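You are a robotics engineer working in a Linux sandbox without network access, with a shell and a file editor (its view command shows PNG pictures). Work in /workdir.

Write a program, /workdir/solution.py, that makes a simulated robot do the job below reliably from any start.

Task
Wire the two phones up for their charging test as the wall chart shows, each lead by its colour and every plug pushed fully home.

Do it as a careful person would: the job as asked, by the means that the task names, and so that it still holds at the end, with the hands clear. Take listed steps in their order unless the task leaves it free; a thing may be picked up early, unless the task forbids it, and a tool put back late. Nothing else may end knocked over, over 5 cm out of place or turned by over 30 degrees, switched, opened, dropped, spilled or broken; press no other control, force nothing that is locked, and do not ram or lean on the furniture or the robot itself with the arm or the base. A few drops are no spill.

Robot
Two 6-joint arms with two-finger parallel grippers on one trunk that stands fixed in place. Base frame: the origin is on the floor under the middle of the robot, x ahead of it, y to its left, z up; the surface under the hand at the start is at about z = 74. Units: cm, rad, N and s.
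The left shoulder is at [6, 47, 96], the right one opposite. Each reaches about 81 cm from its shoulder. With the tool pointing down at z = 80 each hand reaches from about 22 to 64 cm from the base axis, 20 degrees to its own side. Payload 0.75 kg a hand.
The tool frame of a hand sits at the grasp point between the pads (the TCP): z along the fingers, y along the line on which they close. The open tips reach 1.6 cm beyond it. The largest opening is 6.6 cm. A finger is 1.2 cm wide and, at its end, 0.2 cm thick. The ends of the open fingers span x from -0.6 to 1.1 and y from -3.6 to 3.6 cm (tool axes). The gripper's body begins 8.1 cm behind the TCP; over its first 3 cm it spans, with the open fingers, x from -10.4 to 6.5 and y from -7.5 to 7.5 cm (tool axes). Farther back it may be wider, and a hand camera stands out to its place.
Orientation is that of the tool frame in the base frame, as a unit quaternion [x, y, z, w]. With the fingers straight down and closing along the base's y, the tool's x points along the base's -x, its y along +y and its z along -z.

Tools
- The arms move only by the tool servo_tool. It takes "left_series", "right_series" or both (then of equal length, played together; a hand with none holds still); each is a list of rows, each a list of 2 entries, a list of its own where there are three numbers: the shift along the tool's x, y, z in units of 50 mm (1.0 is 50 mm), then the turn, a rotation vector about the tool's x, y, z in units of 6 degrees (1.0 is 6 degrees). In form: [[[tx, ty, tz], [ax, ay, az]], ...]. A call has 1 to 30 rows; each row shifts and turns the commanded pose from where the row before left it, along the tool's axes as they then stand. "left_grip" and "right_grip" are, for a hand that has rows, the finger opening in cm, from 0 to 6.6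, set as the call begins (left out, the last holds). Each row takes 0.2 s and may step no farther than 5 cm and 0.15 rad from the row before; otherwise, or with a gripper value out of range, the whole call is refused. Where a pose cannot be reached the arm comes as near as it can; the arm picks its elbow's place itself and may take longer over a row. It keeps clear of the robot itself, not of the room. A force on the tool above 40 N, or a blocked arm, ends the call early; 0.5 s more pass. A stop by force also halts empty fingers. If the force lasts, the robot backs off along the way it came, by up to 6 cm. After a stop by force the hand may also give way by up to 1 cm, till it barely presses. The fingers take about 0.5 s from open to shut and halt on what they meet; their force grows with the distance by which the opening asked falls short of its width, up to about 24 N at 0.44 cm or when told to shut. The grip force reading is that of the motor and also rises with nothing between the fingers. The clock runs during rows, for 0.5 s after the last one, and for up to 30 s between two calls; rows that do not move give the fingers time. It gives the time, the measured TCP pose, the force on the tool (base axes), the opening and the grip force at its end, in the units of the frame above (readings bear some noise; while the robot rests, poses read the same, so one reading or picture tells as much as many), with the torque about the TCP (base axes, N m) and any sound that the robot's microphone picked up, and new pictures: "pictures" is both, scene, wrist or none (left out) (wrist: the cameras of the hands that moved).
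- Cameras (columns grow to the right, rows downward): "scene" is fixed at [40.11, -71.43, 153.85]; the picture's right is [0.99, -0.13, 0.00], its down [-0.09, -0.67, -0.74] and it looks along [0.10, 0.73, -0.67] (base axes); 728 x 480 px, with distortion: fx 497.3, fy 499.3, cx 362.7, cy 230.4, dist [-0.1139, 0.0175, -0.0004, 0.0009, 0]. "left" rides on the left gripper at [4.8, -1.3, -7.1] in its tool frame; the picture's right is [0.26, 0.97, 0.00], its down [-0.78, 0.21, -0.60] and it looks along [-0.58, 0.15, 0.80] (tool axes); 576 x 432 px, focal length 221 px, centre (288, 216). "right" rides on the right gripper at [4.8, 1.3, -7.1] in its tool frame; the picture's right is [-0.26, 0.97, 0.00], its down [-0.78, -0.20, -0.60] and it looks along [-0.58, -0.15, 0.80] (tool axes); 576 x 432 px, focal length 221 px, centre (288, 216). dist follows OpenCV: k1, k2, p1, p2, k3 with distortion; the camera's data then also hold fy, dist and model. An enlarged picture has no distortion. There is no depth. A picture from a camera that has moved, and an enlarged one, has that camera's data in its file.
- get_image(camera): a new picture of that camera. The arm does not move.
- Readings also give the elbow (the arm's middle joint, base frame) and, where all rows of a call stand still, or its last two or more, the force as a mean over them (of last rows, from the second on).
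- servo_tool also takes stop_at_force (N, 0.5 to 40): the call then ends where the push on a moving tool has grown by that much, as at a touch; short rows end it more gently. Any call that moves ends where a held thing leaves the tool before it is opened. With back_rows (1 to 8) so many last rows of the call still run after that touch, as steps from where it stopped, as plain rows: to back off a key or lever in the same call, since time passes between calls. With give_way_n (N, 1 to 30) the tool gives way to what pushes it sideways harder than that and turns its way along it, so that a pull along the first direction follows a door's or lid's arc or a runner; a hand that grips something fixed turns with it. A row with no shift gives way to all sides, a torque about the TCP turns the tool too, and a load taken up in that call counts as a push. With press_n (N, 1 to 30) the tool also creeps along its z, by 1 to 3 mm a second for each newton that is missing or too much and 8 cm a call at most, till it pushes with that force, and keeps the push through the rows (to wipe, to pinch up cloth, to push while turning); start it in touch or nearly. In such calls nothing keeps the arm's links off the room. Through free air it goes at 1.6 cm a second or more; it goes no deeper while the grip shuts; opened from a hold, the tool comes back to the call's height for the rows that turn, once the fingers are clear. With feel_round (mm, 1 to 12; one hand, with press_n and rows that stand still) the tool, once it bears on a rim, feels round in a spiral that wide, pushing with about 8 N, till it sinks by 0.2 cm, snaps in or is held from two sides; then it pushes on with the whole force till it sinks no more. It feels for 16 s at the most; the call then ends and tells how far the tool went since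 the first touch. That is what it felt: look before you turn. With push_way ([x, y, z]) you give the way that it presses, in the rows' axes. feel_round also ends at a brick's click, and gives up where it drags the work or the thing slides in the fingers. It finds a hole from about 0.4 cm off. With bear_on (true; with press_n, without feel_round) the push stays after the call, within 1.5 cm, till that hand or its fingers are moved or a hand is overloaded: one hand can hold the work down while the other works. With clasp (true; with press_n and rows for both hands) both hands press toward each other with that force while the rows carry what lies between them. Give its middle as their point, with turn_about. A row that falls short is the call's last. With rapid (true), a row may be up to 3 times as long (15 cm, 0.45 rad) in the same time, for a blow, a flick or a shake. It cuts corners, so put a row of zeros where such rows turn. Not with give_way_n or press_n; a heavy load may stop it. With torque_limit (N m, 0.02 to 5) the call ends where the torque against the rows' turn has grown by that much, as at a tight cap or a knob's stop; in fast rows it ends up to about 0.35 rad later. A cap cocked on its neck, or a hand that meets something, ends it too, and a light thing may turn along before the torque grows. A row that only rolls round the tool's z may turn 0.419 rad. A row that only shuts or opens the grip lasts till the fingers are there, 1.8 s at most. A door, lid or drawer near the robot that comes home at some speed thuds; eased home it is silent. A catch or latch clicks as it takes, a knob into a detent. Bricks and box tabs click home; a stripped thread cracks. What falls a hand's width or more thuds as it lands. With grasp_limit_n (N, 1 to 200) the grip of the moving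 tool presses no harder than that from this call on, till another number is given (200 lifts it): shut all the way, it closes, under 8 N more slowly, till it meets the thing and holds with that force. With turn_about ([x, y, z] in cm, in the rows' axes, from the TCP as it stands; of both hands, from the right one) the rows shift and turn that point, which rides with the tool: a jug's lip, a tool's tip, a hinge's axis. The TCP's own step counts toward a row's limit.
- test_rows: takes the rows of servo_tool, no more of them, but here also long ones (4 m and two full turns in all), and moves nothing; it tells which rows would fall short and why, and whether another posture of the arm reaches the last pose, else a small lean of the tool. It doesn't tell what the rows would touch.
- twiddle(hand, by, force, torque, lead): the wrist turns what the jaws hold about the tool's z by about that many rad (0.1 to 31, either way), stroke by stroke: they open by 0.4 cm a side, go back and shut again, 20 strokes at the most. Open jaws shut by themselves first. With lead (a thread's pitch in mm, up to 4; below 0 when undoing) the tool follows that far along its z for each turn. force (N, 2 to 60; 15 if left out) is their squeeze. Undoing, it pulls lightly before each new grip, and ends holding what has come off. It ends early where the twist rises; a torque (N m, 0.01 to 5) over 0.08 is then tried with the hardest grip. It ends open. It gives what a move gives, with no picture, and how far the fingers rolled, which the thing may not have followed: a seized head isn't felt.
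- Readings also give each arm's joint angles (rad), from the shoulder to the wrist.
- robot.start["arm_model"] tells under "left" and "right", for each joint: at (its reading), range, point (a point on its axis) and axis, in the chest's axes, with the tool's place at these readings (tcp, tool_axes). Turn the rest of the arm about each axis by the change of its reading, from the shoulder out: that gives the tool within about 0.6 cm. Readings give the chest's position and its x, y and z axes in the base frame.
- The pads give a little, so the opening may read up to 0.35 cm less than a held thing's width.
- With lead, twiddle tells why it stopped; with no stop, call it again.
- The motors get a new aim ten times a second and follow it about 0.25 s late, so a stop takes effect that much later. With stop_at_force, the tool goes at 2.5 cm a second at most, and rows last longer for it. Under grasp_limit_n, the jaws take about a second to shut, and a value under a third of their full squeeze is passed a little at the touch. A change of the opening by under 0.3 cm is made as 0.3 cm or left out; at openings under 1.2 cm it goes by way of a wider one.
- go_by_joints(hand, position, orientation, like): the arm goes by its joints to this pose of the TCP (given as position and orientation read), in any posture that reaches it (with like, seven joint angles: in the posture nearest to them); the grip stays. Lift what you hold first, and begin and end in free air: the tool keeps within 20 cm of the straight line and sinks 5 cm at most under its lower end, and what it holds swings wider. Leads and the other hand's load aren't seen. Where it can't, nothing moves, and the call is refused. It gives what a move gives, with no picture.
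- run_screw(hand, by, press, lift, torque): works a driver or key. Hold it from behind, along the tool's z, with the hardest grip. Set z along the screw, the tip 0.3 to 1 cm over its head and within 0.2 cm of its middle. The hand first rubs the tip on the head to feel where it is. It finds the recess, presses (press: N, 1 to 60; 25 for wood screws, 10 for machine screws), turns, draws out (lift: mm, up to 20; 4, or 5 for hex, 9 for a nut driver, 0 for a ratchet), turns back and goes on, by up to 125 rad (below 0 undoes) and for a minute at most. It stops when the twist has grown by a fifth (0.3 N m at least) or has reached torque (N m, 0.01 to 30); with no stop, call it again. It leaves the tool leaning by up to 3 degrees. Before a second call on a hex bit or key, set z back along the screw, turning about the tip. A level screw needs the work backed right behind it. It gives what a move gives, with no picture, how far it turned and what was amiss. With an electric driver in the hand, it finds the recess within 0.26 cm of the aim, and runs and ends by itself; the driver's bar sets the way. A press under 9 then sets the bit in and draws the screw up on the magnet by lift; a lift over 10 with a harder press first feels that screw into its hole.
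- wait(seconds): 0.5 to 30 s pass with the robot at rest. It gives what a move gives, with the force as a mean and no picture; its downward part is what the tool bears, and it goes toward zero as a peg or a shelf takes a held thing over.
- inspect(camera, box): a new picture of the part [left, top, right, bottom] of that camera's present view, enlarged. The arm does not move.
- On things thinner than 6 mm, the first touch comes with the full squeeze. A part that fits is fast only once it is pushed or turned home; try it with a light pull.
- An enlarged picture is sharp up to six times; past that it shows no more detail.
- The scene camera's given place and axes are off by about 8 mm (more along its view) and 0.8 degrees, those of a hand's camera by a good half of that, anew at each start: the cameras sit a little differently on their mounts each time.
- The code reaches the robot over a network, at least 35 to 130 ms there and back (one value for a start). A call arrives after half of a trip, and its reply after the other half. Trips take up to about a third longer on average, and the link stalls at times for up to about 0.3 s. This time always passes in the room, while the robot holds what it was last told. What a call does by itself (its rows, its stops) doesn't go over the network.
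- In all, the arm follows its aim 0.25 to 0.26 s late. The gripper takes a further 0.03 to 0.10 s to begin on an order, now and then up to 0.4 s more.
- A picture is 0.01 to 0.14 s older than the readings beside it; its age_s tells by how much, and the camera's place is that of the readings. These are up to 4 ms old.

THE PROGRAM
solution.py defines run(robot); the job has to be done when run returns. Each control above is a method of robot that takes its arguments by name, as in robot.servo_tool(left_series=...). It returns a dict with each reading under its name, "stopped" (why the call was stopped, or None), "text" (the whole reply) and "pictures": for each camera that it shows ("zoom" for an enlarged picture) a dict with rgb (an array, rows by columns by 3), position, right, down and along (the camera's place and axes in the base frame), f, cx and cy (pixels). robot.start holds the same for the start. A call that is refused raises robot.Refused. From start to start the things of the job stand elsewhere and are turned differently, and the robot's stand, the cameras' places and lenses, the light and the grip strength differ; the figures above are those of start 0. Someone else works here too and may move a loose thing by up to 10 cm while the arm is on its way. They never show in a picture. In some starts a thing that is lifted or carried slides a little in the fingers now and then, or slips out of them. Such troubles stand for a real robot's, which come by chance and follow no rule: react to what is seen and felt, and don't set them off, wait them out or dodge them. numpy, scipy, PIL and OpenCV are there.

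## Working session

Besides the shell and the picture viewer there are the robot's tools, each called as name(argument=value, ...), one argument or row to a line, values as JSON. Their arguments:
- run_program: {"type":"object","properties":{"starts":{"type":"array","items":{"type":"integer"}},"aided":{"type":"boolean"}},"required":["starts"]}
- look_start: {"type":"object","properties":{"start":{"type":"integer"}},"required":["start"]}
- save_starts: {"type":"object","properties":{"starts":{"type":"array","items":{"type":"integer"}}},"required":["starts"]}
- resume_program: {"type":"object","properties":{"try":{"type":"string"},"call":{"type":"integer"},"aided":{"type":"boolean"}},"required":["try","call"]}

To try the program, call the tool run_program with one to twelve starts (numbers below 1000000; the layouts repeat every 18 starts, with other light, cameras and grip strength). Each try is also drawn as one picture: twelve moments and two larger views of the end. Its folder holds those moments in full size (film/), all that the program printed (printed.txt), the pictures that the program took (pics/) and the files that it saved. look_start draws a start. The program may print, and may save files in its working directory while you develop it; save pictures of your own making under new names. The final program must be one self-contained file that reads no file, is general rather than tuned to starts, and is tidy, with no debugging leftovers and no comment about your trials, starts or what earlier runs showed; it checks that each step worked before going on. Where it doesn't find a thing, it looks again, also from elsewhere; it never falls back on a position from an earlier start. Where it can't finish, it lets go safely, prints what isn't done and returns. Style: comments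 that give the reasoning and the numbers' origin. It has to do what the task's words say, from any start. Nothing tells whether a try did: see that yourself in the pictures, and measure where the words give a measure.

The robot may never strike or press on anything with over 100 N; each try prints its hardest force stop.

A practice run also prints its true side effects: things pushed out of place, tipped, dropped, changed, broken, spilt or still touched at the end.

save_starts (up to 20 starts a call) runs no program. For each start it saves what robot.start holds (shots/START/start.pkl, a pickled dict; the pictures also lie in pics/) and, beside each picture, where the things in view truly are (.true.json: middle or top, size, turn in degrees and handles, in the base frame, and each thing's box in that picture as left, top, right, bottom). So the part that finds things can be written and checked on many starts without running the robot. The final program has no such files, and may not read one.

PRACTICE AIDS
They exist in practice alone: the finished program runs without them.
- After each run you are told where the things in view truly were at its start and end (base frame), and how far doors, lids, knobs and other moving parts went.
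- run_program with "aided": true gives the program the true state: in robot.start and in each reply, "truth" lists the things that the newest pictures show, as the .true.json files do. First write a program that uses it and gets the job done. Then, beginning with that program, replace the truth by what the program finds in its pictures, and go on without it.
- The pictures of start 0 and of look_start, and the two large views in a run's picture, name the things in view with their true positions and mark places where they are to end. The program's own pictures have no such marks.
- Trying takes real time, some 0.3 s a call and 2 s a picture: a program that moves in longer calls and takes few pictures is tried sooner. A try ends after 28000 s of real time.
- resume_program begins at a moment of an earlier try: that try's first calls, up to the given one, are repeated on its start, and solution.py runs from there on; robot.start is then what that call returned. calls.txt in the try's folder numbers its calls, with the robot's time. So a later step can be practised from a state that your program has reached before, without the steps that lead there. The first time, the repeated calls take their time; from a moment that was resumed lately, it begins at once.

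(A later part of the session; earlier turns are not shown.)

resume_program(
  try="013_start0",
  call=264,
  aided=true,
)

```text
start 0: the program ran to its end; ended at 493 s after 36 calls; force stops 0; side effects: ct white lead b is still touched; picture: runs/016_start0/film.png
truly, at the start (base frame, cm): red lead middle [30.4, 6.1, 74.3]; red banana plug middle [41.2, 12.4, 74.5], turned -79.0 degrees; red banana plug middle [42.8, 4.6, 74.5], turned -79.0 degrees; black lead middle [30.4, 30.5, 74.3]; black banana plug middle [42.8, 31.3, 74.5], turned -105.0 degrees; black banana plug middle [40.7, 23.6, 74.5], turned -105.0 degrees; blue lead middle [27.3, -7.2, 74.2]; blue wide usb plug middle [38.7, -3.1, 74.5], turned -90.0 degrees; blue small usb plug middle [38.8, -11.1, 74.4], turned -90.0 degrees; white lead middle [34.9, -19.7, 74.2]; white wide usb plug middle [46.7, -22.2, 74.5], turned -121.0 degrees; white small usb plug middle [42.6, -29.1, 74.4], turned -121.0 degrees; charge meter middle [58.0, 5.5, 78.8], turned -90.0 degrees; bench supply middle [60.4, 25.3, 81.5], turned -92.0 degrees; phone holder middle [61.3, -17.6, 76.3], turned -89.0 degrees
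truly, at the end (base frame, cm): red lead middle [33.6, 12.5, 74.3]; red banana plug middle [47.3, 15.9, 74.5], turned -92.0 degrees; red banana plug middle [43.0, 5.1, 74.5], turned -100.0 degrees; black lead middle [30.1, 28.4, 74.3]; black banana plug middle [42.8, 30.6, 74.5], turned -92.0 degrees; black banana plug middle [40.8, 23.4, 74.5], turned -95.0 degrees; blue lead middle [24.2, -2.1, 74.2]; blue wide usb plug middle [37.3, -3.0, 74.5], turned -103.0 degrees; blue small usb plug middle [33.1, -5.3, 74.4], turned -84.0 degrees; white lead middle [40.6, -10.5, 75.2]; white wide usb plug middle [45.1, -19.6, 74.5], turned -167.0 degrees; white small usb plug middle [51.7, -11.6, 77.9], turned -89.0 degrees; phone holder middle [61.3, -17.6, 76.3], turned -89.0 degrees; charge meter middle [60.0, 6.7, 78.8], turned -100.0 degrees; bench supply middle [60.3, 25.3, 81.5], turned -92.0 degrees
[-0.57  0.1   0.06] [-0.  -0.2 -0. ] [('white small', [50.9, -12.2, 78.1], -89.0, 89), ('phone holde', [61.3, -17.6, 76.3], -89.0, 0)]
(0, 0) [ 0.18  0.32 -0.18] [-5.1 -1.3  1.9]
(0, 0) [ 0.17  0.39 -0.18] [-4.9 -1.2  1.9]
(0, 0.08) [ 0.17  0.37 -0.14] [-5.5 -1.3  1.7]
(0, -0.08) [ 0.19  0.41 -0.25] [-4.7 -1.3  1.6]
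(0, 0.16) [ 0.19  0.39 -0.1 ] [-5.6 -1.3  1.9]
(0, -0.16) [ 0.17  0.37 -0.39] [-5.5 -1.2  2.2]
(0, 0.24) [0.17 0.35 0.1 ] [-4.9 -1.2  1.9]
(0, -0.24) [ 0.15  0.25 -0.29] [-6.7 -2.5  3.6]
(0.08, 0) [ 0.19  0.5  -0.23] [-5.3 -1.3  1.3]
(-0.08, 0) [ 0.17  0.31 -0.19] [-5.3 -1.4  1.9]
(0.16, 0) [ 0.17  0.51 -0.23] [-5.3 -1.3  1.8]
(-0.16, 0) [ 0.18  0.22 -0.27] [-6.1 -1.3  1.8]
(0.24, 0) [ 0.17  0.55 -0.19] [-5.6 -1.4  1.9]
(-0.24, 0) [ 0.17  0.24 -0.26] [-6.3 -1.4  1.8]
(0.5, 0) [ 0.19  0.87 -0.25] [-5.3 -0.9  2.1]
(0, 0) [ 0.2   0.32 -0.23] [-5.5 -1.5  1.8]
(0, 0) [ 0.18  0.39 -0.24] [-5.7 -1.2  1.8]
(0, 0) [ 0.17  0.46 -0.28] [-6.1 -1.2  1.8]
[ 0.1   0.53 -0.18] [0.2 0.3 0.6] [('white small', [51.6, -11.8, 77.9], -88.0, 89), ('phone holde', [61.3, -17.6, 76.3], -89.0, 0)]
3 [-0.01  0.01  0.  ] [-3.38 -0.66  1.1 ] False
5 [0.01 0.01 0.02] [-5.35 -0.81 -0.38] False
6 [0.01 0.02 0.01] [-4.15  3.51  0.02] False
7 [0.01 0.03 0.02] [-6.91 -0.69 -0.44] False
8 [0.01 0.07 0.01] [-6.43  1.33  0.39] False
9 [0.02 0.08 0.  ] [-9.32 -0.28  0.49] False
10 [0.02 0.08 0.01] [-10.37   0.36  -0.64] False
11 [0.02 0.08 0.01] [-10.28  -0.28  -0.41] False
12 [0.03 0.08 0.01] [-11.76  -0.13   1.43] False
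13 [0.03 0.08 0.01] [-13.62   0.31  -1.04] False
14 [0.03 0.08 0.01] [-12.53   1.    -0.26] False
16 [0.1  0.12 0.07] [-15.28   1.07   0.25] False
    [ 0.1   0.59 -0.11] [0.2 0.2 0.3] [('white small', [51.7, -11.6, 77.9], -89.0, 89), ('phone holde', [61.3, -17.6, 76.3], -89.0, 0)]
```

resume_program(
  try="013_start0",
  call=173,
  aided=true,
)

```text
start 0: the program crashed; ended at 340 s after 35 calls; force stops 0; side effects: ct blue lead a is still touched; picture: runs/017_start0/film.png
truly, at the start (base frame, cm): red lead middle [30.4, 6.1, 74.3]; red banana plug middle [41.2, 12.4, 74.5], turned -79.0 degrees; red banana plug middle [42.8, 4.6, 74.5], turned -79.0 degrees; black lead middle [30.4, 30.5, 74.3]; black banana plug middle [42.8, 31.3, 74.5], turned -105.0 degrees; black banana plug middle [40.7, 23.6, 74.5], turned -105.0 degrees; blue lead middle [27.3, -7.2, 74.2]; blue wide usb plug middle [38.7, -3.1, 74.5], turned -90.0 degrees; blue small usb plug middle [38.8, -11.1, 74.4], turned -90.0 degrees; white lead middle [34.9, -19.7, 74.2]; white wide usb plug middle [46.7, -22.2, 74.5], turned -121.0 degrees; white small usb plug middle [42.6, -29.1, 74.4], turned -121.0 degrees; charge meter middle [58.0, 5.5, 78.8], turned -90.0 degrees; bench supply middle [60.4, 25.3, 81.5], turned -92.0 degrees; phone holder middle [61.3, -17.6, 76.3], turned -89.0 degrees
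truly, at the end (base frame, cm): red lead middle [33.7, 12.5, 74.3]; red banana plug middle [47.3, 15.8, 74.5], turned -92.0 degrees; red banana plug middle [43.1, 5.0, 74.5], turned -101.0 degrees; black lead middle [30.1, 28.4, 74.3]; black banana plug middle [42.8, 30.6, 74.5], turned -92.0 degrees; black banana plug middle [40.8, 23.4, 74.5], turned -95.0 degrees; blue lead middle [36.0, 0.9, 74.9]; blue wide usb plug middle [50.6, 0.3, 77.7], turned -104.0 degrees; blue small usb plug middle [39.2, -11.1, 74.4], turned -133.0 degrees; white lead middle [34.9, -19.7, 74.2]; white wide usb plug middle [46.7, -22.2, 74.5], turned -121.0 degrees; white small usb plug middle [42.6, -29.1, 74.4], turned -121.0 degrees; charge meter middle [60.5, 6.3, 78.8], turned -97.0 degrees; phone holder middle [61.3, -17.6, 76.3], turned -89.0 degrees; bench supply middle [60.3, 25.3, 81.5], turned -92.0 degrees
[-0.62 -0.13  0.  ] [-0.5 -0.4 -0.2] [('blue wide u', [48.6, 1.4, 78.0], -102.0, 90), ('charge mete', [59.8, 6.8, 78.8], -102.0, 0)]
(0, 0) [ 0.03 -0.42 -0.3 ] [-6.8  2.5  1.8]
(0, 0) [ 0.04 -0.41 -0.29] [-6.5  2.4  1.9]
(0, 0.08) [ 0.04 -0.42 -0.21] [-6.6  2.3  2. ]
(0, -0.08) [ 0.04 -0.4  -0.3 ] [-6.4  2.2  1.8]
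(0, 0.16) [ 0.03 -0.37 -0.13] [-5.8  2.1  1.2]
(0, -0.16) [ 0.05 -0.12 -0.26] [-7.9  4.7  4.2]
(0, 0.24) [ 0.03 -0.33 -0.04] [-5.3  1.8  1.1]
(0, -0.24) [ 0.02 -0.42 -0.57] [-5.9  1.9  1.5]
(0.08, 0) [ 0.07 -0.14 -0.1 ] [-8.   4.7  3.9]
(-0.08, 0) [ 0.03 -0.53 -0.38] [-5.8  2.   1.5]
(0.16, 0) [ 0.2  -0.05 -0.12] [-6.9  3.5  3.6]
(-0.16, 0) [ 0.04 -0.51 -0.35] [-5.8  2.   1.6]
(0.24, 0) [ 0.19 -0.06 -0.12] [-5.9  3.   2.7]
(-0.24, 0) [ 0.05 -0.64 -0.38] [-6.6  2.4  1.8]
(0.5, 0) [ 0.15  0.03 -0.24] [-4.   1.5  1. ]
(0, 0) [ 0.04 -0.42 -0.31] [-6.3  2.7  1.8]
(0, 0) [ 0.05 -0.46 -0.35] [-6.2  2.2  2.2]
(0.16, 0) [ 0.2  -0.07 -0.19] [-5.   3.   2.1]
[ 0.07 -0.09  0.08] [ 0.  -9.  -0.3] [('blue wide u', [49.4, 1.2, 77.7], -102.0, 98), ('charge mete', [59.8, 6.8, 78.8], -102.0, 0)]
3 [ 0.07  0.03 -0.  ] [-2.73 -1.32  0.81] False
5 [0.09 0.03 0.01] [-3.88 -0.72  0.29] False
6 [0.11 0.03 0.01] [-7.63  1.26 -1.36] False
7 [0.11 0.04 0.01] [-6.19 -0.57  1.6 ] False
8 [ 0.16  0.02 -0.01] [-6.92 -1.47 -1.46] False
9 [ 0.25 -0.06 -0.03] [-3.41 -3.16 -2.46] False
10 [ 0.4  -0.15 -0.02] [-6.66 -2.29 -2.6 ] False
11 [ 0.52 -0.21 -0.04] [-9.08 -0.85 -1.71] False
12 [ 0.62 -0.24 -0.04] [-6.32 -4.71 -1.06] False
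13 [ 0.88 -0.41  0.02] [-5.76 -3.7  -4.75] False
14 [ 1.29 -0.61  0.02] [-5.49 -5.37 -3.91] False
Traceback (most recent call last):
  File "solution.py", line 1443, in run
    robot,job=resume_job(robot,13,173); trial(robot,job,job.hands[0],job.ends[4],('blue w','meter'))
                                        ~~~~~^^^^^^^^^^^^^^^^^^^^^^^^^^^^^^^^^^^^^^^^^^^^^^^^^^^^^^^
  File "solution.py", line 1440, in trial
    print('   ',six(h.see_socket(end,.4,[])),tr(robot,*keys))
                    ~~~~~~~~~~~~^^^^^^^^^^^
  File "solution.py", line 1026, in see_socket
    raise Setback("the device is not where it was")
<run_path>.Setback: the device is not where it was
```

```bash
cd /workdir; ls; wc -l src/*.py tools/*.py
```

```text
exp1.py
exp3.py
exp4.py
exp5.py
exp6.py
old
pics
runs
shots
solution.py
src
start0
tools
view
    73 src/10_geom.py
   240 src/20_view.py
   167 src/30_shapes.py
   111 src/35_finding.py
   209 src/40_arm.py
   398 src/50_hand.py
   126 src/60_job.py
    58 tools/base.py
    28 tools/bundle.py
    92 tools/dev.py
     6 tools/dv.py
    72 tools/ef.py
    23 tools/exp7.py
    29 tools/exp8.py
    44 tools/holderm.py
    23 tools/holderm2.py
    38 tools/kfit.py
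    24 tools/kin.py
    27 tools/lg.py
    16 tools/mont.py
     6 tools/off.py
    28 tools/plugm.py
    12 tools/replay13.py
    13 tools/t_col.py
    24 tools/t_find.py
    47 tools/t_hold.py
    21 tools/t_plan.py
    20 tools/t_tip.py
     7 tools/tt.py
     7 tools/tx.py
  1989 total
```

```bash
cd /workdir; cat src/10_geom.py src/40_arm.py
```

```text
import cv2
import numpy as np
from scipy.ndimage import gaussian_filter1d
from scipy.spatial import ConvexHull
from scipy.spatial.transform import Rotation

# ---------------------------------------------------------------------------
# Poses: 4 x 4 matrices, lengths in cm.
# ---------------------------------------------------------------------------


def pose(position=(0, 0, 0), axes=None):
    matrix = np.eye(4)
    matrix[:3, 3] = position
    if axes is not None:
        matrix[:3, :3] = axes
    return matrix


def shift(x=0.0, y=0.0, z=0.0):
    return pose((x, y, z))


def turn(axis, degrees):
    return pose(axes=Rotation.from_euler(axis, degrees, degrees=True).as_matrix())


def inverse(matrix):
    axes = matrix[:3, :3].T
    return pose(-axes @ matrix[:3, 3], axes)


def carry(matrix, points):
    return np.asarray(points, float) @ matrix[:3, :3].T + matrix[:3, 3]


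def twist(matrix):
    """A small pose as six numbers: its shift and its rotation vector."""
    return np.r_[matrix[:3, 3], Rotation.from_matrix(matrix[:3, :3]).as_rotvec()]


def untwist(six):
    return pose(six[:3], Rotation.from_rotvec(six[3:]).as_matrix())


def heading(matrix):
    """Direction of a frame's x axis seen from above, in degrees."""
    return float(np.degrees(np.arctan2(matrix[1, 0], matrix[0, 0])))


def upright(x, y, z, degrees):
    return shift(x, y, z) @ turn("z", degrees)


def hand_axes(pitch):
    """Tool axes with the fingers pointing along +x, `pitch` degrees downward."""
    return turn("y", 90.0 + pitch)


def unit(vectors):
    return vectors / (np.linalg.norm(vectors, axis=-1, keepdims=True) + 1e-12)


def spots(xs, ys, zs):
    """All points with one of these x, one of these y and one of these z."""
    return np.stack(np.meshgrid(xs, ys, zs), -1).reshape(-1, 3).astype(float)


def spread(cm, degrees):
    """Standard deviations of a pose along and about its own axes."""
    return np.r_[np.broadcast_to(cm, 3), np.radians(np.broadcast_to(degrees, 3))]


# ---------------------------------------------------------------------------
# The arms.
# ---------------------------------------------------------------------------

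JOINTS = [0, 1, 3, 4, 5, 6]  # the third of the seven readings belongs to no joint
FULL_OPEN = 6.6
STILL = [[0.0, 0.0, 0.0], [0.0, 0.0, 0.0]]
# N m per rad: force readings against the joints' lag, with the tool held fast.
STIFFNESS = np.array([77.0, 210.0, 160.0, 50.0, 95.0, 12.0])
# Friction leaves a joint 5 to 15 mrad behind its command. A run-up of three
# times that is sure to take up the lag from one side.
RUN_UP = np.array([0.02, 0.045, 0.045, 0.02, 0.025, 0.025])


def camera_pose(picture):
    axes = np.column_stack([picture["right"], picture["down"], picture["along"]])
    return pose(picture["position"], Rotation.from_matrix(axes).as_matrix())


class Chain:
    """An arm's kinematics, from robot.start["arm_model"]."""

    def __init__(self, start, side):
        model = start["arm_model"][side]
        chest = pose(start["chest position"], np.transpose(start["chest axes"]))
        self.at = np.array(model["at"])[JOINTS]
        self.limits = np.array(model["range"])[JOINTS]
        self.points = carry(chest, model["point"])[JOINTS]
        self.axes = unit(np.array(model["axis"])[JOINTS] @ chest[:3, :3].T)
        self.tool = chest @ pose(model["tcp"], Rotation.from_matrix(np.transpose(model["tool_axes"])).as_matrix())

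    def forward(self, angles):
        """The tool's pose, and how it shifts and turns (base axes) with each joint."""
        turns = Rotation.from_rotvec(self.axes * (angles - self.at)[:, None]).as_matrix()
        moved, points, axes = np.eye(4), [], []
        for point, axis, matrix in zip(self.points, self.axes, turns):
            points.append(carry(moved, point))
            axes.append(moved[:3, :3] @ axis)
            moved = moved @ pose(point - matrix @ point, matrix)
        tool = moved @ self.tool
        return tool, np.vstack([np.cross(axes, tool[:3, 3] - np.array(points)).T, np.transpose(axes)])

    def solve(self, target, angles):
        """Joint angles near `angles` that give the target, or None."""
        scale = np.array([1, 1, 1, 20, 20, 20.0])  # a radian counts like the hand's length
        for _ in range(40):
            tool, rates = self.forward(angles)
            miss = difference(tool, target) * scale
            if np.abs(miss).max() < 0.005:
                return angles
            rates = rates * scale[:, None]
            step = np.linalg.solve(rates.T @ rates + 0.02 * np.eye(6), rates.T @ miss)
            angles = angles + step * min(1.0, 0.3 / np.abs(step).max())
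        return None

    def ease(self, poses, angles):
        """How well the arm can follow these poses: 1 at best, 0 or less if it cannot.

        It must stay off the joints' limits, the stretched elbow and the
        straight wrist, where the forearm would have to spin round.
        """
        worst = 1.0
        for target in poses:
            angles = self.solve(target, angles)
            if angles is None:
                return 0.0
            room = np.minimum(angles - self.limits[:, 0], self.limits[:, 1] - angles).min()
            worst = min(worst, (room - 0.05) / 0.25, (angles[2] - 0.3) / 0.5, (angles[4] - 0.1) / 0.3)
            if worst <= 0:
                break
        return worst


def difference(start, end):
    """Shift and turn from one pose to another, in base axes."""
    return np.r_[end[:3, 3] - start[:3, 3], Rotation.from_matrix(end[:3, :3] @ start[:3, :3].T).as_rotvec()]


def displaced(start, six):
    return pose(start[:3, 3] + six[:3], Rotation.from_rotvec(six[3:]).as_matrix() @ start[:3, :3])


def waypoints(start, end, step, count=None):
    """Poses on the straight way to `end`, at most `step` cm and 0.12 rad apart."""
    way = difference(start, end)
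    count = count or int(np.ceil(max(np.linalg.norm(way[:3]) / step, np.linalg.norm(way[3:]) / 0.12, 1)))
    return [displaced(start, way * (k + 1) / count) for k in range(count)]


def route(start, targets, step):
    poses = [start]
    for target in targets:
        poses += waypoints(poses[-1], target, step)
    return poses[1:]


class Setback(Exception):
    """A step did not work; the text says which."""


class Arm:
    """One arm with its camera. `aim` is the commanded pose, `tool` the measured one."""

    def __init__(self, robot, side):
        self.robot, self.side = robot, side
        self.chain = Chain(robot.start, side)
        self.read(robot.start)
        self.aim = self.tool
        self.told_mount = inverse(self.tool) @ camera_pose(robot.start["pictures"][side])
        self.mount = self.told_mount
        self.snapped = False  # set when a plug is heard to snap in

    def read(self, reply):
        side = self.side
        self.reply = reply
        self.tool = pose(reply[side + "_position"], Rotation.from_quat(reply[side + "_orientation"]).as_matrix())
        self.angles = np.array(reply[side + "_joint angles"])[JOINTS]
        self.force = np.array(reply[side + "_wrist_force"])
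        self.opening = reply[side + "_grip_width"]

    def play(self, poses, grip=None, rest=0, **options):
        """Command these poses, a row each. True if the call ran to its end."""
        rows, last = [], self.aim
        for target in poses:
            step = twist(inverse(last) @ target)
            rows.append([(step[:3] / 5.0).tolist(), (np.degrees(step[3:]) / 6.0).tolist()])
            last = target
        rows += [STILL] * rest
        if grip is not None:
            options[self.side + "_grip"] = float(grip)
        for first in range(0, len(rows), 30):
            self.read(self.robot.servo_tool(**{self.side + "_series": rows[first:first + 30]}, **options))
            self.snapped |= "snap" in "".join(text for text in self.reply["text"].splitlines() if text.startswith("heard"))
            if self.reply["stopped"] or "out of reach" in self.reply["text"]:
                self.aim = self.tool
                return False
        self.aim = last
        return True

    def move(self, *targets, step=2.5, **options):
        return self.play(route(self.aim, targets, step), **options)

    def joints_for(self, target):
        angles = self.chain.solve(target, self.angles)
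        if angles is None:
            raise Setback("the place is out of reach")
        return angles

    def arrive(self, aim, way, distance):
        """Come to `aim` along the direction `way`, from `distance` cm before it.

        Each joint comes briskly and always from the same side. Its lag is then
        the same each time, to half a millimetre at the tool, and so an error
        that was seen after one arrival can be taken off the next aim.
        """
        angles = self.joints_for(aim)
        travel = np.linalg.solve(self.chain.forward(angles)[1], np.r_[way * distance, 0, 0, 0])
        extra = np.sign(travel) * np.maximum(RUN_UP - np.abs(travel), 0)
        poses = [self.chain.forward(angles - travel * left - extra * left ** 2)[0] for left in (1, 1, 2 / 3, 1 / 3, 0)]
        # The chain's pose for these angles is a hair off the aim; the last row is the aim itself.
        return self.play(route(self.aim, poses[:-1] + [aim], 2.5), rest=3)

    def pushing(self, point, force):
        """The aim at which the soft joints push with `force` (N) at `point`, from where they stand.

        A plain step ahead would push mostly along the arm, not along the step.
        """
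        angles = self.joints_for(self.tool)
        tool, rates = self.chain.forward(angles)
        torques = rates.T @ np.r_[force, np.cross(point - tool[:3, 3], force)] / 100.0
        return self.chain.forward(angles + torques / STIFFNESS)[0]

    def view_of(self, picture):
        return View(picture, camera_pose(picture) @ inverse(self.told_mount), self.mount, self.opening)

    def look(self):
        return self.view_of(self.robot.get_image(camera=self.side)["pictures"][self.side])

    def look_at(self, points, margin=0.0):
        """An enlarged picture that holds these points, and `margin` cm round them."""
        whole = self.robot.start["pictures"][self.side]
        view = View(whole, self.tool, self.mount, self.opening)
        points = np.reshape(points, (-1, 3))
        pixels = view.pixels(points)
        border = margin * view.f / np.linalg.norm(points - view.eye, axis=1).min()
        zoom = np.clip(np.min(view.size / (np.ptp(pixels, axis=0) + 2 * border + 1)), 1.0, 6.0)
        if zoom < 1.1:
            return self.look()
        half = np.ceil(view.size[0] / zoom / 8) * np.array([4, 3])
        middle = np.round(np.clip((pixels.min(0) + pixels.max(0)) / 2, half, view.size - half))
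        box = [int(value) for value in np.r_[middle - half, middle + half]]
        return self.view_of(self.robot.inspect(camera=self.side, box=box)["pictures"]["zoom"])

    def calibrate(self, picture):
        """Find where the camera truly sits, from the fingers in its picture."""
        view = View(picture, np.eye(4), self.told_mount, self.opening)
        outline = finger_outline(self.opening)
        # The mount is off by some millimetres: try shifts of up to 1.3 cm, then fit.
        steps = np.arange(-1.3, 1.31, 0.1)
        shifts = np.stack(np.meshgrid(steps, steps, steps[::2]), -1).reshape(-1, 1, 3)
        pixels, normals = normals_in(view, outline.points + shifts, outline.tangents)
        level = np.log(cv2.GaussianBlur(view.rgb.mean(2), (0, 0), 1.5) + 10)
        contrast = sample(level, pixels + 2.5 * normals) - sample(level, pixels - 2.5 * normals)
        best = pose(shifts[np.clip(contrast, -0.5, 0.5).sum(1).argmax(), 0])
        fit = fit_outline([view], lambda *_: outline, best, spread(0.5, 0.35), 0.25)
        self.mount = inverse(fit.pose) @ self.told_mount
        return fit.share() > 0.6
```

```bash
cd /workdir; cat src/50_hand.py
```

```text
# ---------------------------------------------------------------------------
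# The leads' ends, and a hand that handles them.
# ---------------------------------------------------------------------------


class End:
    """One end of a lead, and the socket that the wall chart gives it."""

    def __init__(self, colour, shape, device, socket):
        self.colour, self.shape, self.device, self.socket = colour, shape, device, socket
        self.place = shift(0, *SOCKETS[device][socket])
        self.home = False
        self.trouble = "it was not tried"

    def __str__(self):
        return f"{self.colour} {self.shape.name} plug into {self.device} {self.socket}"

    def outline(self, view, where):
        """The plug's edges that can be seen past the fingers."""
        outline = self.shape.outline(view, where, PLUG_WEIGHTS[self.colour])
        points = carry(where, outline.points)
        # A black plug has no edge to show where a black finger is behind it.
        return outline[~(view.over_fingers(points) if self.colour == "black" else view.behind_fingers(points, 0.03))]

    def outline_at_socket(self, view, where):
        """Without the shoulder, which is lost against a socket of the plug's own colour."""
        outline = self.outline(view, where)
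        return outline if self.shape is WIDE else outline[outline.points[:, 0] < -0.5]

    def grip(self, pitch):
        """The tool's pose in the plug's frame: finger ends level with its underside, well behind the shoulder."""
        axes = hand_axes(pitch)
        corner = np.array([0.85 - self.shape.length, 0, -self.shape.height / 2])
        return pose(corner - carry(axes, FINGER_NEAR), axes[:3, :3])


DOWN = np.array([0.0, 0.0, -1.0])
CARRY_HEIGHT = 7.0  # of a plug's axis: over the plugs that are in, yet no long fall if it slips
LOOKOUT_HEIGHT = 11.0  # from here the camera sees the row of sockets under the shut fingers

# The hand as balls (x, y, z, radius) in tool axes: the fingers' backs and
# knuckles, the rail that they slide on, the two cameras and the wrist.
HAND_BALLS = np.array(
    [(-0.19 - 0.36 * back, y * (1 + 0.25 * back), 1.6 - back, 0.0) for back in range(7) for y in (-0.8, 0.8)]
    + [(0, y, -6.0, 2.8) for y in (-1.8, 1.8)] + [(0, y, -9.6, 2.3) for y in (-5.3, -2, 2, 5.3)]
    + [(4.8, 0, -8.5, 1.9), (-8.2, 0, -10, 2.6), (-4.5, 0, -11, 2.3), (0, 0, -13, 3.5), (0, 0, -19, 3.5)])


def hands_apart(one, other):
    """The gap (cm) between two hands at these tool poses."""
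    middles = [carry(tool, HAND_BALLS[:, :3]) for tool in (one, other)]
    return (np.linalg.norm(middles[0][:, None] - middles[1], axis=2) - HAND_BALLS[:, 3, None] - HAND_BALLS[:, 3]).min()


def pitch_of(tool):
    return float(np.degrees(np.arcsin(-tool[2, 2])))


class Hand(Arm):
    """An arm at work on the bench.

    Its readings are off by degrees and centimetres, in a way of its own. So
    it keeps its own idea of where the devices are, and renews that from close
    by, where it sees the plug and the socket in one picture.
    """

    def __init__(self, robot, side):
        super().__init__(robot, side)
        self.sign = 1 if side == "left" else -1
        self.parking = shift(28, 38 * self.sign, 104) @ hand_axes(90)
        self.ready = self.joints_for(shift(35, 15 * self.sign, 98) @ hand_axes(90))
        self.parked = False
        self.devices = {}  # poses by name
        self.surveyed = set()  # the devices that this hand has seen for itself
        self.held = None  # the plug's pose in the tool's frame

    # -- Getting about --------------------------------------------------------

    def go(self, *targets, **options):
        if not self.move(*targets, **options):
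            raise Setback("the arm was held up on its way")

    def rise(self):
        """Back away from the devices and up, from wherever the hand is."""
        x, _, z = self.tool[:3, 3]
        if z < 93:
            back = shift(x=-min(3.0, max(0.0, x - 40))) @ self.tool
            self.move(shift(z=1.5) @ back, shift(x=-1, z=min(9.0, 94 - z)) @ back)

    def park(self):
        if not self.parked:
            self.rise()
            self.move(shift(30, self.tool[1, 3], 102) @ hand_axes(90), self.parking, step=4, grip=FULL_OPEN)
            self.parked = True

    def clearance(self, tool, balls=HAND_BALLS):
        """The least gap (cm) between the hand at this pose and a device."""
        middles = carry(tool, balls[:, :3])
        gaps = []
        for name, where in self.devices.items():
            for box in DEVICE_BOXES[name]:
                outside = np.maximum(carry(inverse(where), middles) @ box[:, :3].T + box[:, 3], 0)
                gaps.append((np.linalg.norm(outside, axis=1) - balls[:, 3]).min())
        return min(gaps)

    def ease_of(self, *targets):
        """How well the arm can go through these poses, from over the bench."""
        return self.chain.ease(route(self.chain.forward(self.ready)[0], targets, 6.0), self.ready)

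    # -- Looking --------------------------------------------------------------

    def look_from(self, x, y, z, pitch):
        """Bring the camera to this place and take a whole picture."""
        self.rise()
        axes = hand_axes(pitch)
        self.move(pose((x, y, z) - carry(axes, self.mount[:3, 3]), axes[:3, :3]), step=4, rest=2, grip=FULL_OPEN)
        return self.look()

    def socket(self, end):
        return self.devices[end.device] @ end.place

    def device_outline(self, name, plugs=()):
        """A device's edges that neither the fingers nor these (shape, pose) plugs hide."""
        def outline_of(view, where):
            outline = DEVICE_OUTLINES[name]
            points = carry(where, outline.points)
            hidden = view.behind_fingers(points, 0.12)
            for shape, place in plugs:
                for solid in (*shape.solids.values(), shape.cord()):
                    hidden |= view.behind(points, solid, place, 0.08)
            return outline[~hidden]
        return outline_of

    def spot_device(self, view, name):
        """Seek a device all over a whole picture. True if it is found."""
        outline_of = self.device_outline(name)
        guess = slide_outline(view, outline_of, rough_device(view, name), 2.1, 0.3, (-3, -1.5, 0, 1.5, 3),
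                              range(-24, 25, 6) if name == "supply" else range(-12, 13, 4))
        fit = fit_outline([view], outline_of, guess, spread(1.5, (4, 4, 5)), 0.5)
        keep(fit); note(self, "spot", name, six(fit.pose), fit.share(), fit.count())  #dev
        found = fit.share() > 0.58 and fit.count() > 65
        if found:
            self.devices[name] = fit.pose
            self.surveyed.add(name)
        return found

    def survey(self, names, y):
        """Find these devices, looking at their fronts from y first and then from elsewhere."""
        for aside in (0, 14, -14, 26, -26):
            missing = [name for name in names if name not in self.surveyed]
            if missing and -16 <= (y + aside) * self.sign <= 45:
                view = self.look_from(29, y + aside, 101, 58 if (y + aside) * self.sign < 15 else 68)
                for name in missing:
                    self.spot_device(view, name)

    def see_plug(self, end, guess, reach, margin, turns=(0,)):
        """Look closely for a plug that lies near `guess`, and give its pose."""
        view = self.look_at(carry(guess, end.shape.box), margin)
        start = slide_outline(view, end.outline, guess, reach, reach / 14, (-reach, 0, reach), turns)
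        fit = fit_outline([view], end.outline, start, spread(1.0, (4, 4, 8)), 0.3)
        keep(fit); note(self, "plug", six(fit.pose), fit.share(), fit.count())  #dev
        if fit.share() < 0.55 or fit.count() < 25:
            raise Setback("the plug is not where it was")
        return fit.pose

    def loose_plugs(self, end, view, obstacles):
        """The plugs for this end that lie on the table in a whole picture, each checked in an enlarged one."""
        found = []
        for middle in rough_plugs(view, end.colour, obstacles)[:4]:
            close = self.look_at(carry(middle, spots((-3, 3), (-3, 3), 0)))
            fits = {}
            for shape in ((BANANA,) if end.shape is BANANA else (WIDE, SMALL)):
                rival = End(end.colour, shape, end.device, end.socket)
                guess = middle @ shift(x=shape.length / 2)
                start = slide_outline(close, rival.outline, guess, 0.8, 0.08, (-2, 0, 2), range(-12, 13, 6))
                fits[shape] = fit_outline([close], rival.outline, start, spread(1.0, (3, 3, 8)), 0.3)
            best = max(fits, key=lambda shape: fits[shape].share())
            keep(fits[best]); note(self, "loose", end.colour, best.name, six(fits[best].pose), [round(f.share(), 2) for f in fits.values()], fits[best].count())  #dev
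            if best is end.shape and fits[best].share() > 0.7 and fits[best].count() > 45:
                found.append(fits[best].pose)
            if len(found) == (2 if end.shape is BANANA else 1):
                break
        return found

    def see_held(self, end, outline_of, reach, view=None):
        """Measure anew how the plug sits in the fingers."""
        # The pads give by about 0.12 cm.
        if abs(self.opening - (end.shape.width - 0.12)) > 0.2:
            note(self, "opening", self.opening)  #dev
            raise Setback("the plug is not in the fingers")
        view = view or self.look_at(carry(self.tool @ self.held, end.shape.box), 0.6)
        guess = view.tool @ self.held
        fit = fit_outline([view], outline_of, guess, spread((reach, 0.1, reach), (2, 10 * reach, 2)), 0.15)
        if fit.share() < 0.75:
            for degrees in (0, -12, 12, -24, 24):
                pivoted = guess @ shift(x=-1.6) @ turn("y", degrees) @ shift(x=1.6)
                start = slide_outline(view, outline_of, pivoted, 0.5, 0.05, (-0.5, 0, 0.5))
                other = fit_outline([view], outline_of, start, spread((0.4, 0.1, 0.4), (2, 6, 2)), 0.2)
                if other.count() > 1.15 * fit.count():
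                    fit = other
        keep(fit)  #dev
        if fit.share() < 0.5 or fit.count() < 15:
            note(self, "held lost", fit.share(), fit.count())  #dev
            raise Setback("the plug cannot be made out in the fingers")
        change = inverse(self.held) @ inverse(view.tool) @ fit.pose  #dev
        if np.abs(twist(change) * [1, 1, 1, 3, 3, 3]).max() > 0.06 or fit.share() < 0.8: note(self, "held change", six(change), fit.share(), fit.count(), self.opening)  #dev
        self.held = inverse(view.tool) @ fit.pose

    def see_socket(self, end, reach, seated):
        """Measure plug and device anew. Gives the pose of the plug's tip in the socket's frame."""
        plug = carry(self.tool @ self.held, end.shape.box)
        view = self.look_at(np.vstack([plug, carry(self.socket(end), spots(0, (-8, 8), (-3.8, 3.0)))]))
        self.see_held(end, end.outline_at_socket, 0.15, view)
        plugs = [(other.shape, self.socket(other)) for other in seated if other.device == end.device]
        outline_of = self.device_outline(end.device, plugs + [(end.shape, view.tool @ self.held)])
        guess = self.devices[end.device]
        start = slide_outline(view, outline_of, guess, reach, reach / 10, np.linspace(-reach, reach, 5),
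                              (-4, 0, 4) if reach > 1.5 else (0,))
        fit = fit_outline([view], outline_of, start, spread(reach, 0.5 + 1.2 * reach), max(0.15, reach / 4))
        keep(fit)  #dev
        if fit.share() > 0.55 and fit.count() >= 8:
            self.devices[end.device] = fit.pose
        elif len(fit.parts) > 30 or reach > 1.5:
            note(self, "socket lost", fit.share(), fit.count())  #dev
            raise Setback("the device is not where it was")
        tip = inverse(self.socket(end)) @ view.tool @ self.held @ shift(x=end.shape.tip)
        note(self, "tip", six(tip), fit.share(), fit.count(), fit.count(end.socket))  #dev
        return tip

    # -- Taking a plug --------------------------------------------------------

    @staticmethod
    def hover(taking):
        """Back along the fingers from a grip: the camera sees little that is straight below the hand."""
        return shift(z=2.5) @ taking @ shift(z=-6.5)

    def carrying(self, end, taking, held):
        """The tool's way from a plug on the table to the lookout before its socket."""
        lifted = shift(z=CARRY_HEIGHT - end.shape.height / 2) @ taking
        lookout = self.socket(end) @ shift(-end.shape.tip - 5.5, 0, LOOKOUT_HEIGHT - end.place[2, 3]) @ inverse(held)
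        lifted[0, 3] = min(lifted[0, 3], max(lookout[0, 3], lifted[0, 3] - 3))
        if np.linalg.norm(lifted[:2, 3] - lookout[:2, 3]) < 8:
            return [lifted, lookout]
        # Halfway the hand is drawn back from the devices, and tipped down to keep the wrist bent.
        between = displaced(lifted, difference(lifted, lookout) / 2)
        between[0, 3] = min(lifted[0, 3], lookout[0, 3])
        return [lifted, between @ turn("y", max(0.0, 66 - pitch_of(between))), lookout]

    def pitch_merit(self, end, pitch, plug=None):
        """How good a grip at this pitch is for putting the plug in, and for taking it; 0 or less: impossible."""
        grip = end.grip(pitch)
        seated = self.socket(end) @ grip
        # Shut on a plug that is home, the fingers are 0.7 cm from the front at best.
        merits = [self.clearance(seated) / 0.7]
        way = [shift(x=-5, z=7) @ seated, seated]
        if plug is not None:
            taking = plug @ grip
            merits.append(self.clearance(taking) / 2.0)
            way = [self.hover(taking), taking, *self.carrying(end, taking, inverse(grip)), seated]
        merit = min(1.0, *merits)
        return min(merit, self.ease_of(*way)) * (1 - abs(pitch - 56) / 80) if merit > 0 else 0.0

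    def best_pitch(self, end, plug=None):
        """The best merit and its pitch. Under 40 degrees the hand's camera would sweep the table."""
        return max((self.pitch_merit(end, pitch, plug), pitch) for pitch in range(40, 77, 4))

    def take(self, end, plug, pitch):
        """Grip the plug that was seen at `plug`, and lift it a little."""
        grip = end.grip(pitch)
        self.go(self.hover(plug @ grip), step=3.5, rest=2, grip=end.shape.width + 2.0)
        plug = self.see_plug(end, plug, 2.4, 2.5, (-8, 0, 8))
        aim = shift(z=2.2) @ plug @ grip
        for attempt in range(4):
            self.arrive(aim, DOWN, 3.0)
            plug = self.see_plug(end, plug, 0.8, 1.0)
            ahead, aside, above = (inverse(plug) @ self.tool)[:3, 3] - grip[:3, 3]
            note(self, "take", six(inverse(plug) @ self.tool @ inverse(grip)), self.force)  #dev
            if attempt and abs(ahead) < 0.3 and abs(aside) < 0.4 and above < 0.3:
                break
            # Aimed a little into the table, so that it stops the fingers at the right height.
            aim = displaced(self.aim, difference(self.tool, shift(z=-0.25) @ plug @ grip))
        self.play([], grip=0, rest=5)
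        self.held = inverse(self.tool) @ plug
        self.held[1, 3] = 0
        self.go(shift(z=3.5) @ self.tool, step=1.0, rest=2)
        self.see_held(end, end.outline, 0.6)
        return plug

    def let_go(self, end):
        """Open the fingers and draw them back along the cord, clear of the knobs, then up."""
        back = -(self.tool @ self.held)[:3, 0]
        self.play([], grip=end.shape.width + 1.2, rest=3)
        self.held = None
        self.move(pose(1.5 * back) @ shift(z=0.8) @ self.tool, pose(4 * back) @ shift(z=5) @ self.tool, step=1.5, rest=2)

    def put_down(self, end, plug):
        """Lay the held plug on the table at this pose."""
        if self.opening > 0.3:
            back = pose(-3.0 * (self.tool @ self.held)[:3, 0]) @ self.tool
            lying = plug @ inverse(self.held)
            high = TABLE + CARRY_HEIGHT
            self.move(back, shift(z=max(0.0, high - back[2, 3])) @ back, shift(z=high - lying[2, 3]) @ lying, step=2.0)
            self.move(shift(z=0.3) @ lying, step=1.0, rest=2)
        self.let_go(end)

    # -- Putting it in --------------------------------------------------------

    def tool_at(self, end, depth):
        """The tool's pose with the plug in line with its socket and its tip `depth` cm inside."""
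        return self.socket(end) @ shift(x=depth - end.shape.tip) @ inverse(self.held)

    def approach(self, end, depth):
        aim = displaced(self.aim, difference(self.tool, self.tool_at(end, depth)))
        if not self.arrive(aim, self.socket(end)[:3, 0], 2.0):
            raise Setback("the arm was held up before the socket")

    def bring(self, end, seated):
        """Carry the plug that was just lifted to 2.5 cm before its socket."""
        self.go(*self.carrying(end, shift(z=-3.5) @ self.tool, self.held), step=2.0, rest=2)
        self.see_socket(end, 2.5, seated)
        self.go(self.tool_at(end, -4.5), step=1.5)
        self.arrive(self.tool_at(end, -2.5), self.socket(end)[:3, 0], 2.0)
        self.see_socket(end, 1.0, seated)

    def set_in(self, end, seated):
        """Line the tip up with the hole by sight, and set it in the hole's mouth."""
        for _ in range(4):
            if self.clearance(self.tool_at(end, end.shape.tip)) < 0.15:
                raise Setback("the plug has slid too far in the fingers")
            self.approach(end, -0.7)
            tip = self.see_socket(end, 0.4, seated)
            if np.hypot(*tip[1:3, 3]) < 0.15 and np.abs(twist(tip)[3:]).max() < np.radians(2):
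                break
        self.approach(end, 0.4)

    def feel_in(self, end, seated):
        """Let the tip feel its way into the hole, as far as it goes lightly. Gives its depth."""
        way = self.aim[:3, :3].T @ self.socket(end)[:3, 0]
        self.play([], rest=10, press_n=8, feel_round=3, push_way=way.tolist())
        self.aim = self.tool
        return self.see_socket(end, 0.6, seated)[0, 3]

    def push_home(self, end, depth):
        """Push straight, harder by steps, till the plug snaps in or the device gives way."""
        axis, start = self.socket(end)[:3, 0], self.tool
        for force in (8, 11, 14, 17, 20, 23):
            if self.snapped or axis @ (self.tool[:3, 3] - start[:3, 3]) > end.shape.tip - depth + 0.5:
                break
            went = self.move(self.pushing((self.tool @ self.held)[:3, 3], force * axis), step=1.0, rest=2)
            note(self, "push", force, self.socket(end)[:3, :3].T @ (self.tool[:3, 3] - start[:3, 3]), self.socket(end)[:3, :3].T @ self.force, self.snapped)  #dev
            if not went:
                break
        self.move(self.tool, step=1.0, rest=1)

    # -- Holding the meter down -----------------------------------------------

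    def best_hold(self, end, other):
        """Where to press on the meter while the other hand is at `other`: (merit, tool pose or None).

        The nearer to the plug's line, the less the meter can turn about the fingers.
        """
        shoulder, holds = self.chain.points[1], []
        for spot in spots(np.arange(2.5, 12, 3), np.arange(-7.5, 8, 2.5), DEVICE_SIZES["meter"][2]):
            point = carry(self.devices["meter"], spot)
            outward = np.degrees(np.arctan2(*(point - shoulder)[1::-1]))
            for inward, pitch, _ in spots((0, 15, 30, 45, 60), (32, 42, 52, 62), 0):
                axes = turn("z", outward - self.sign * inward) @ hand_axes(pitch)
                tool = pose(point - carry(axes, FINGER_NEAR), axes[:3, :3])
                # The wrist is 20 cm behind the TCP; at 60.6 cm from the shoulder the elbow is straight.
                if np.linalg.norm(carry(tool, (0, 0, -20)) - shoulder) < 58.5:
                    gap = min(hands_apart(tool, other), 1.5 + self.clearance(tool, HAND_BALLS[HAND_BALLS[:, 3] > 0]))
                    holds.append((min(gap, 5.0) - abs(spot[1] - end.place[1, 3]) / 8, gap, tool))
        for merit, gap, tool in sorted(holds, key=lambda hold: -hold[0])[:12]:
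            if gap > 1.0 and self.ease_of(*self.hold_way(tool)) > 0.15:
                self.gap = gap  #dev
                return merit, tool
        return -3.0, None

    def hold_way(self, tool):
        """From its own side and from above, over the supply's top."""
        above = shift(z=4.0) @ tool
        return [shift(-3, 14 * self.sign, 10) @ above, shift(z=5) @ above @ shift(z=-3), above, tool]

    def hold_down(self, tool):
        """Set the shut fingers on the meter and press down with 22 N, which doubles its grip on the mat."""
        self.parked = False
        self.way_back = self.hold_way(tool)[-2::-1]
        self.go(*self.way_back[::-1], step=3.5, grip=0)
        self.go(shift(z=-3.0) @ tool, step=0.7, rest=2)
        note(self, "hold touch", difference(self.tool, self.aim)[:3], self.force, self.gap)  #dev
        self.go(self.pushing(carry(self.tool, FINGER_NEAR), 22 * DOWN), step=1.0, rest=2)
        note(self, "hold", difference(tool, self.tool)[:3], self.force)  #dev

    def release(self):
        self.move(self.tool, step=1.5)
        self.move(*self.way_back, self.parking, step=3.5)
        self.parked = True
```

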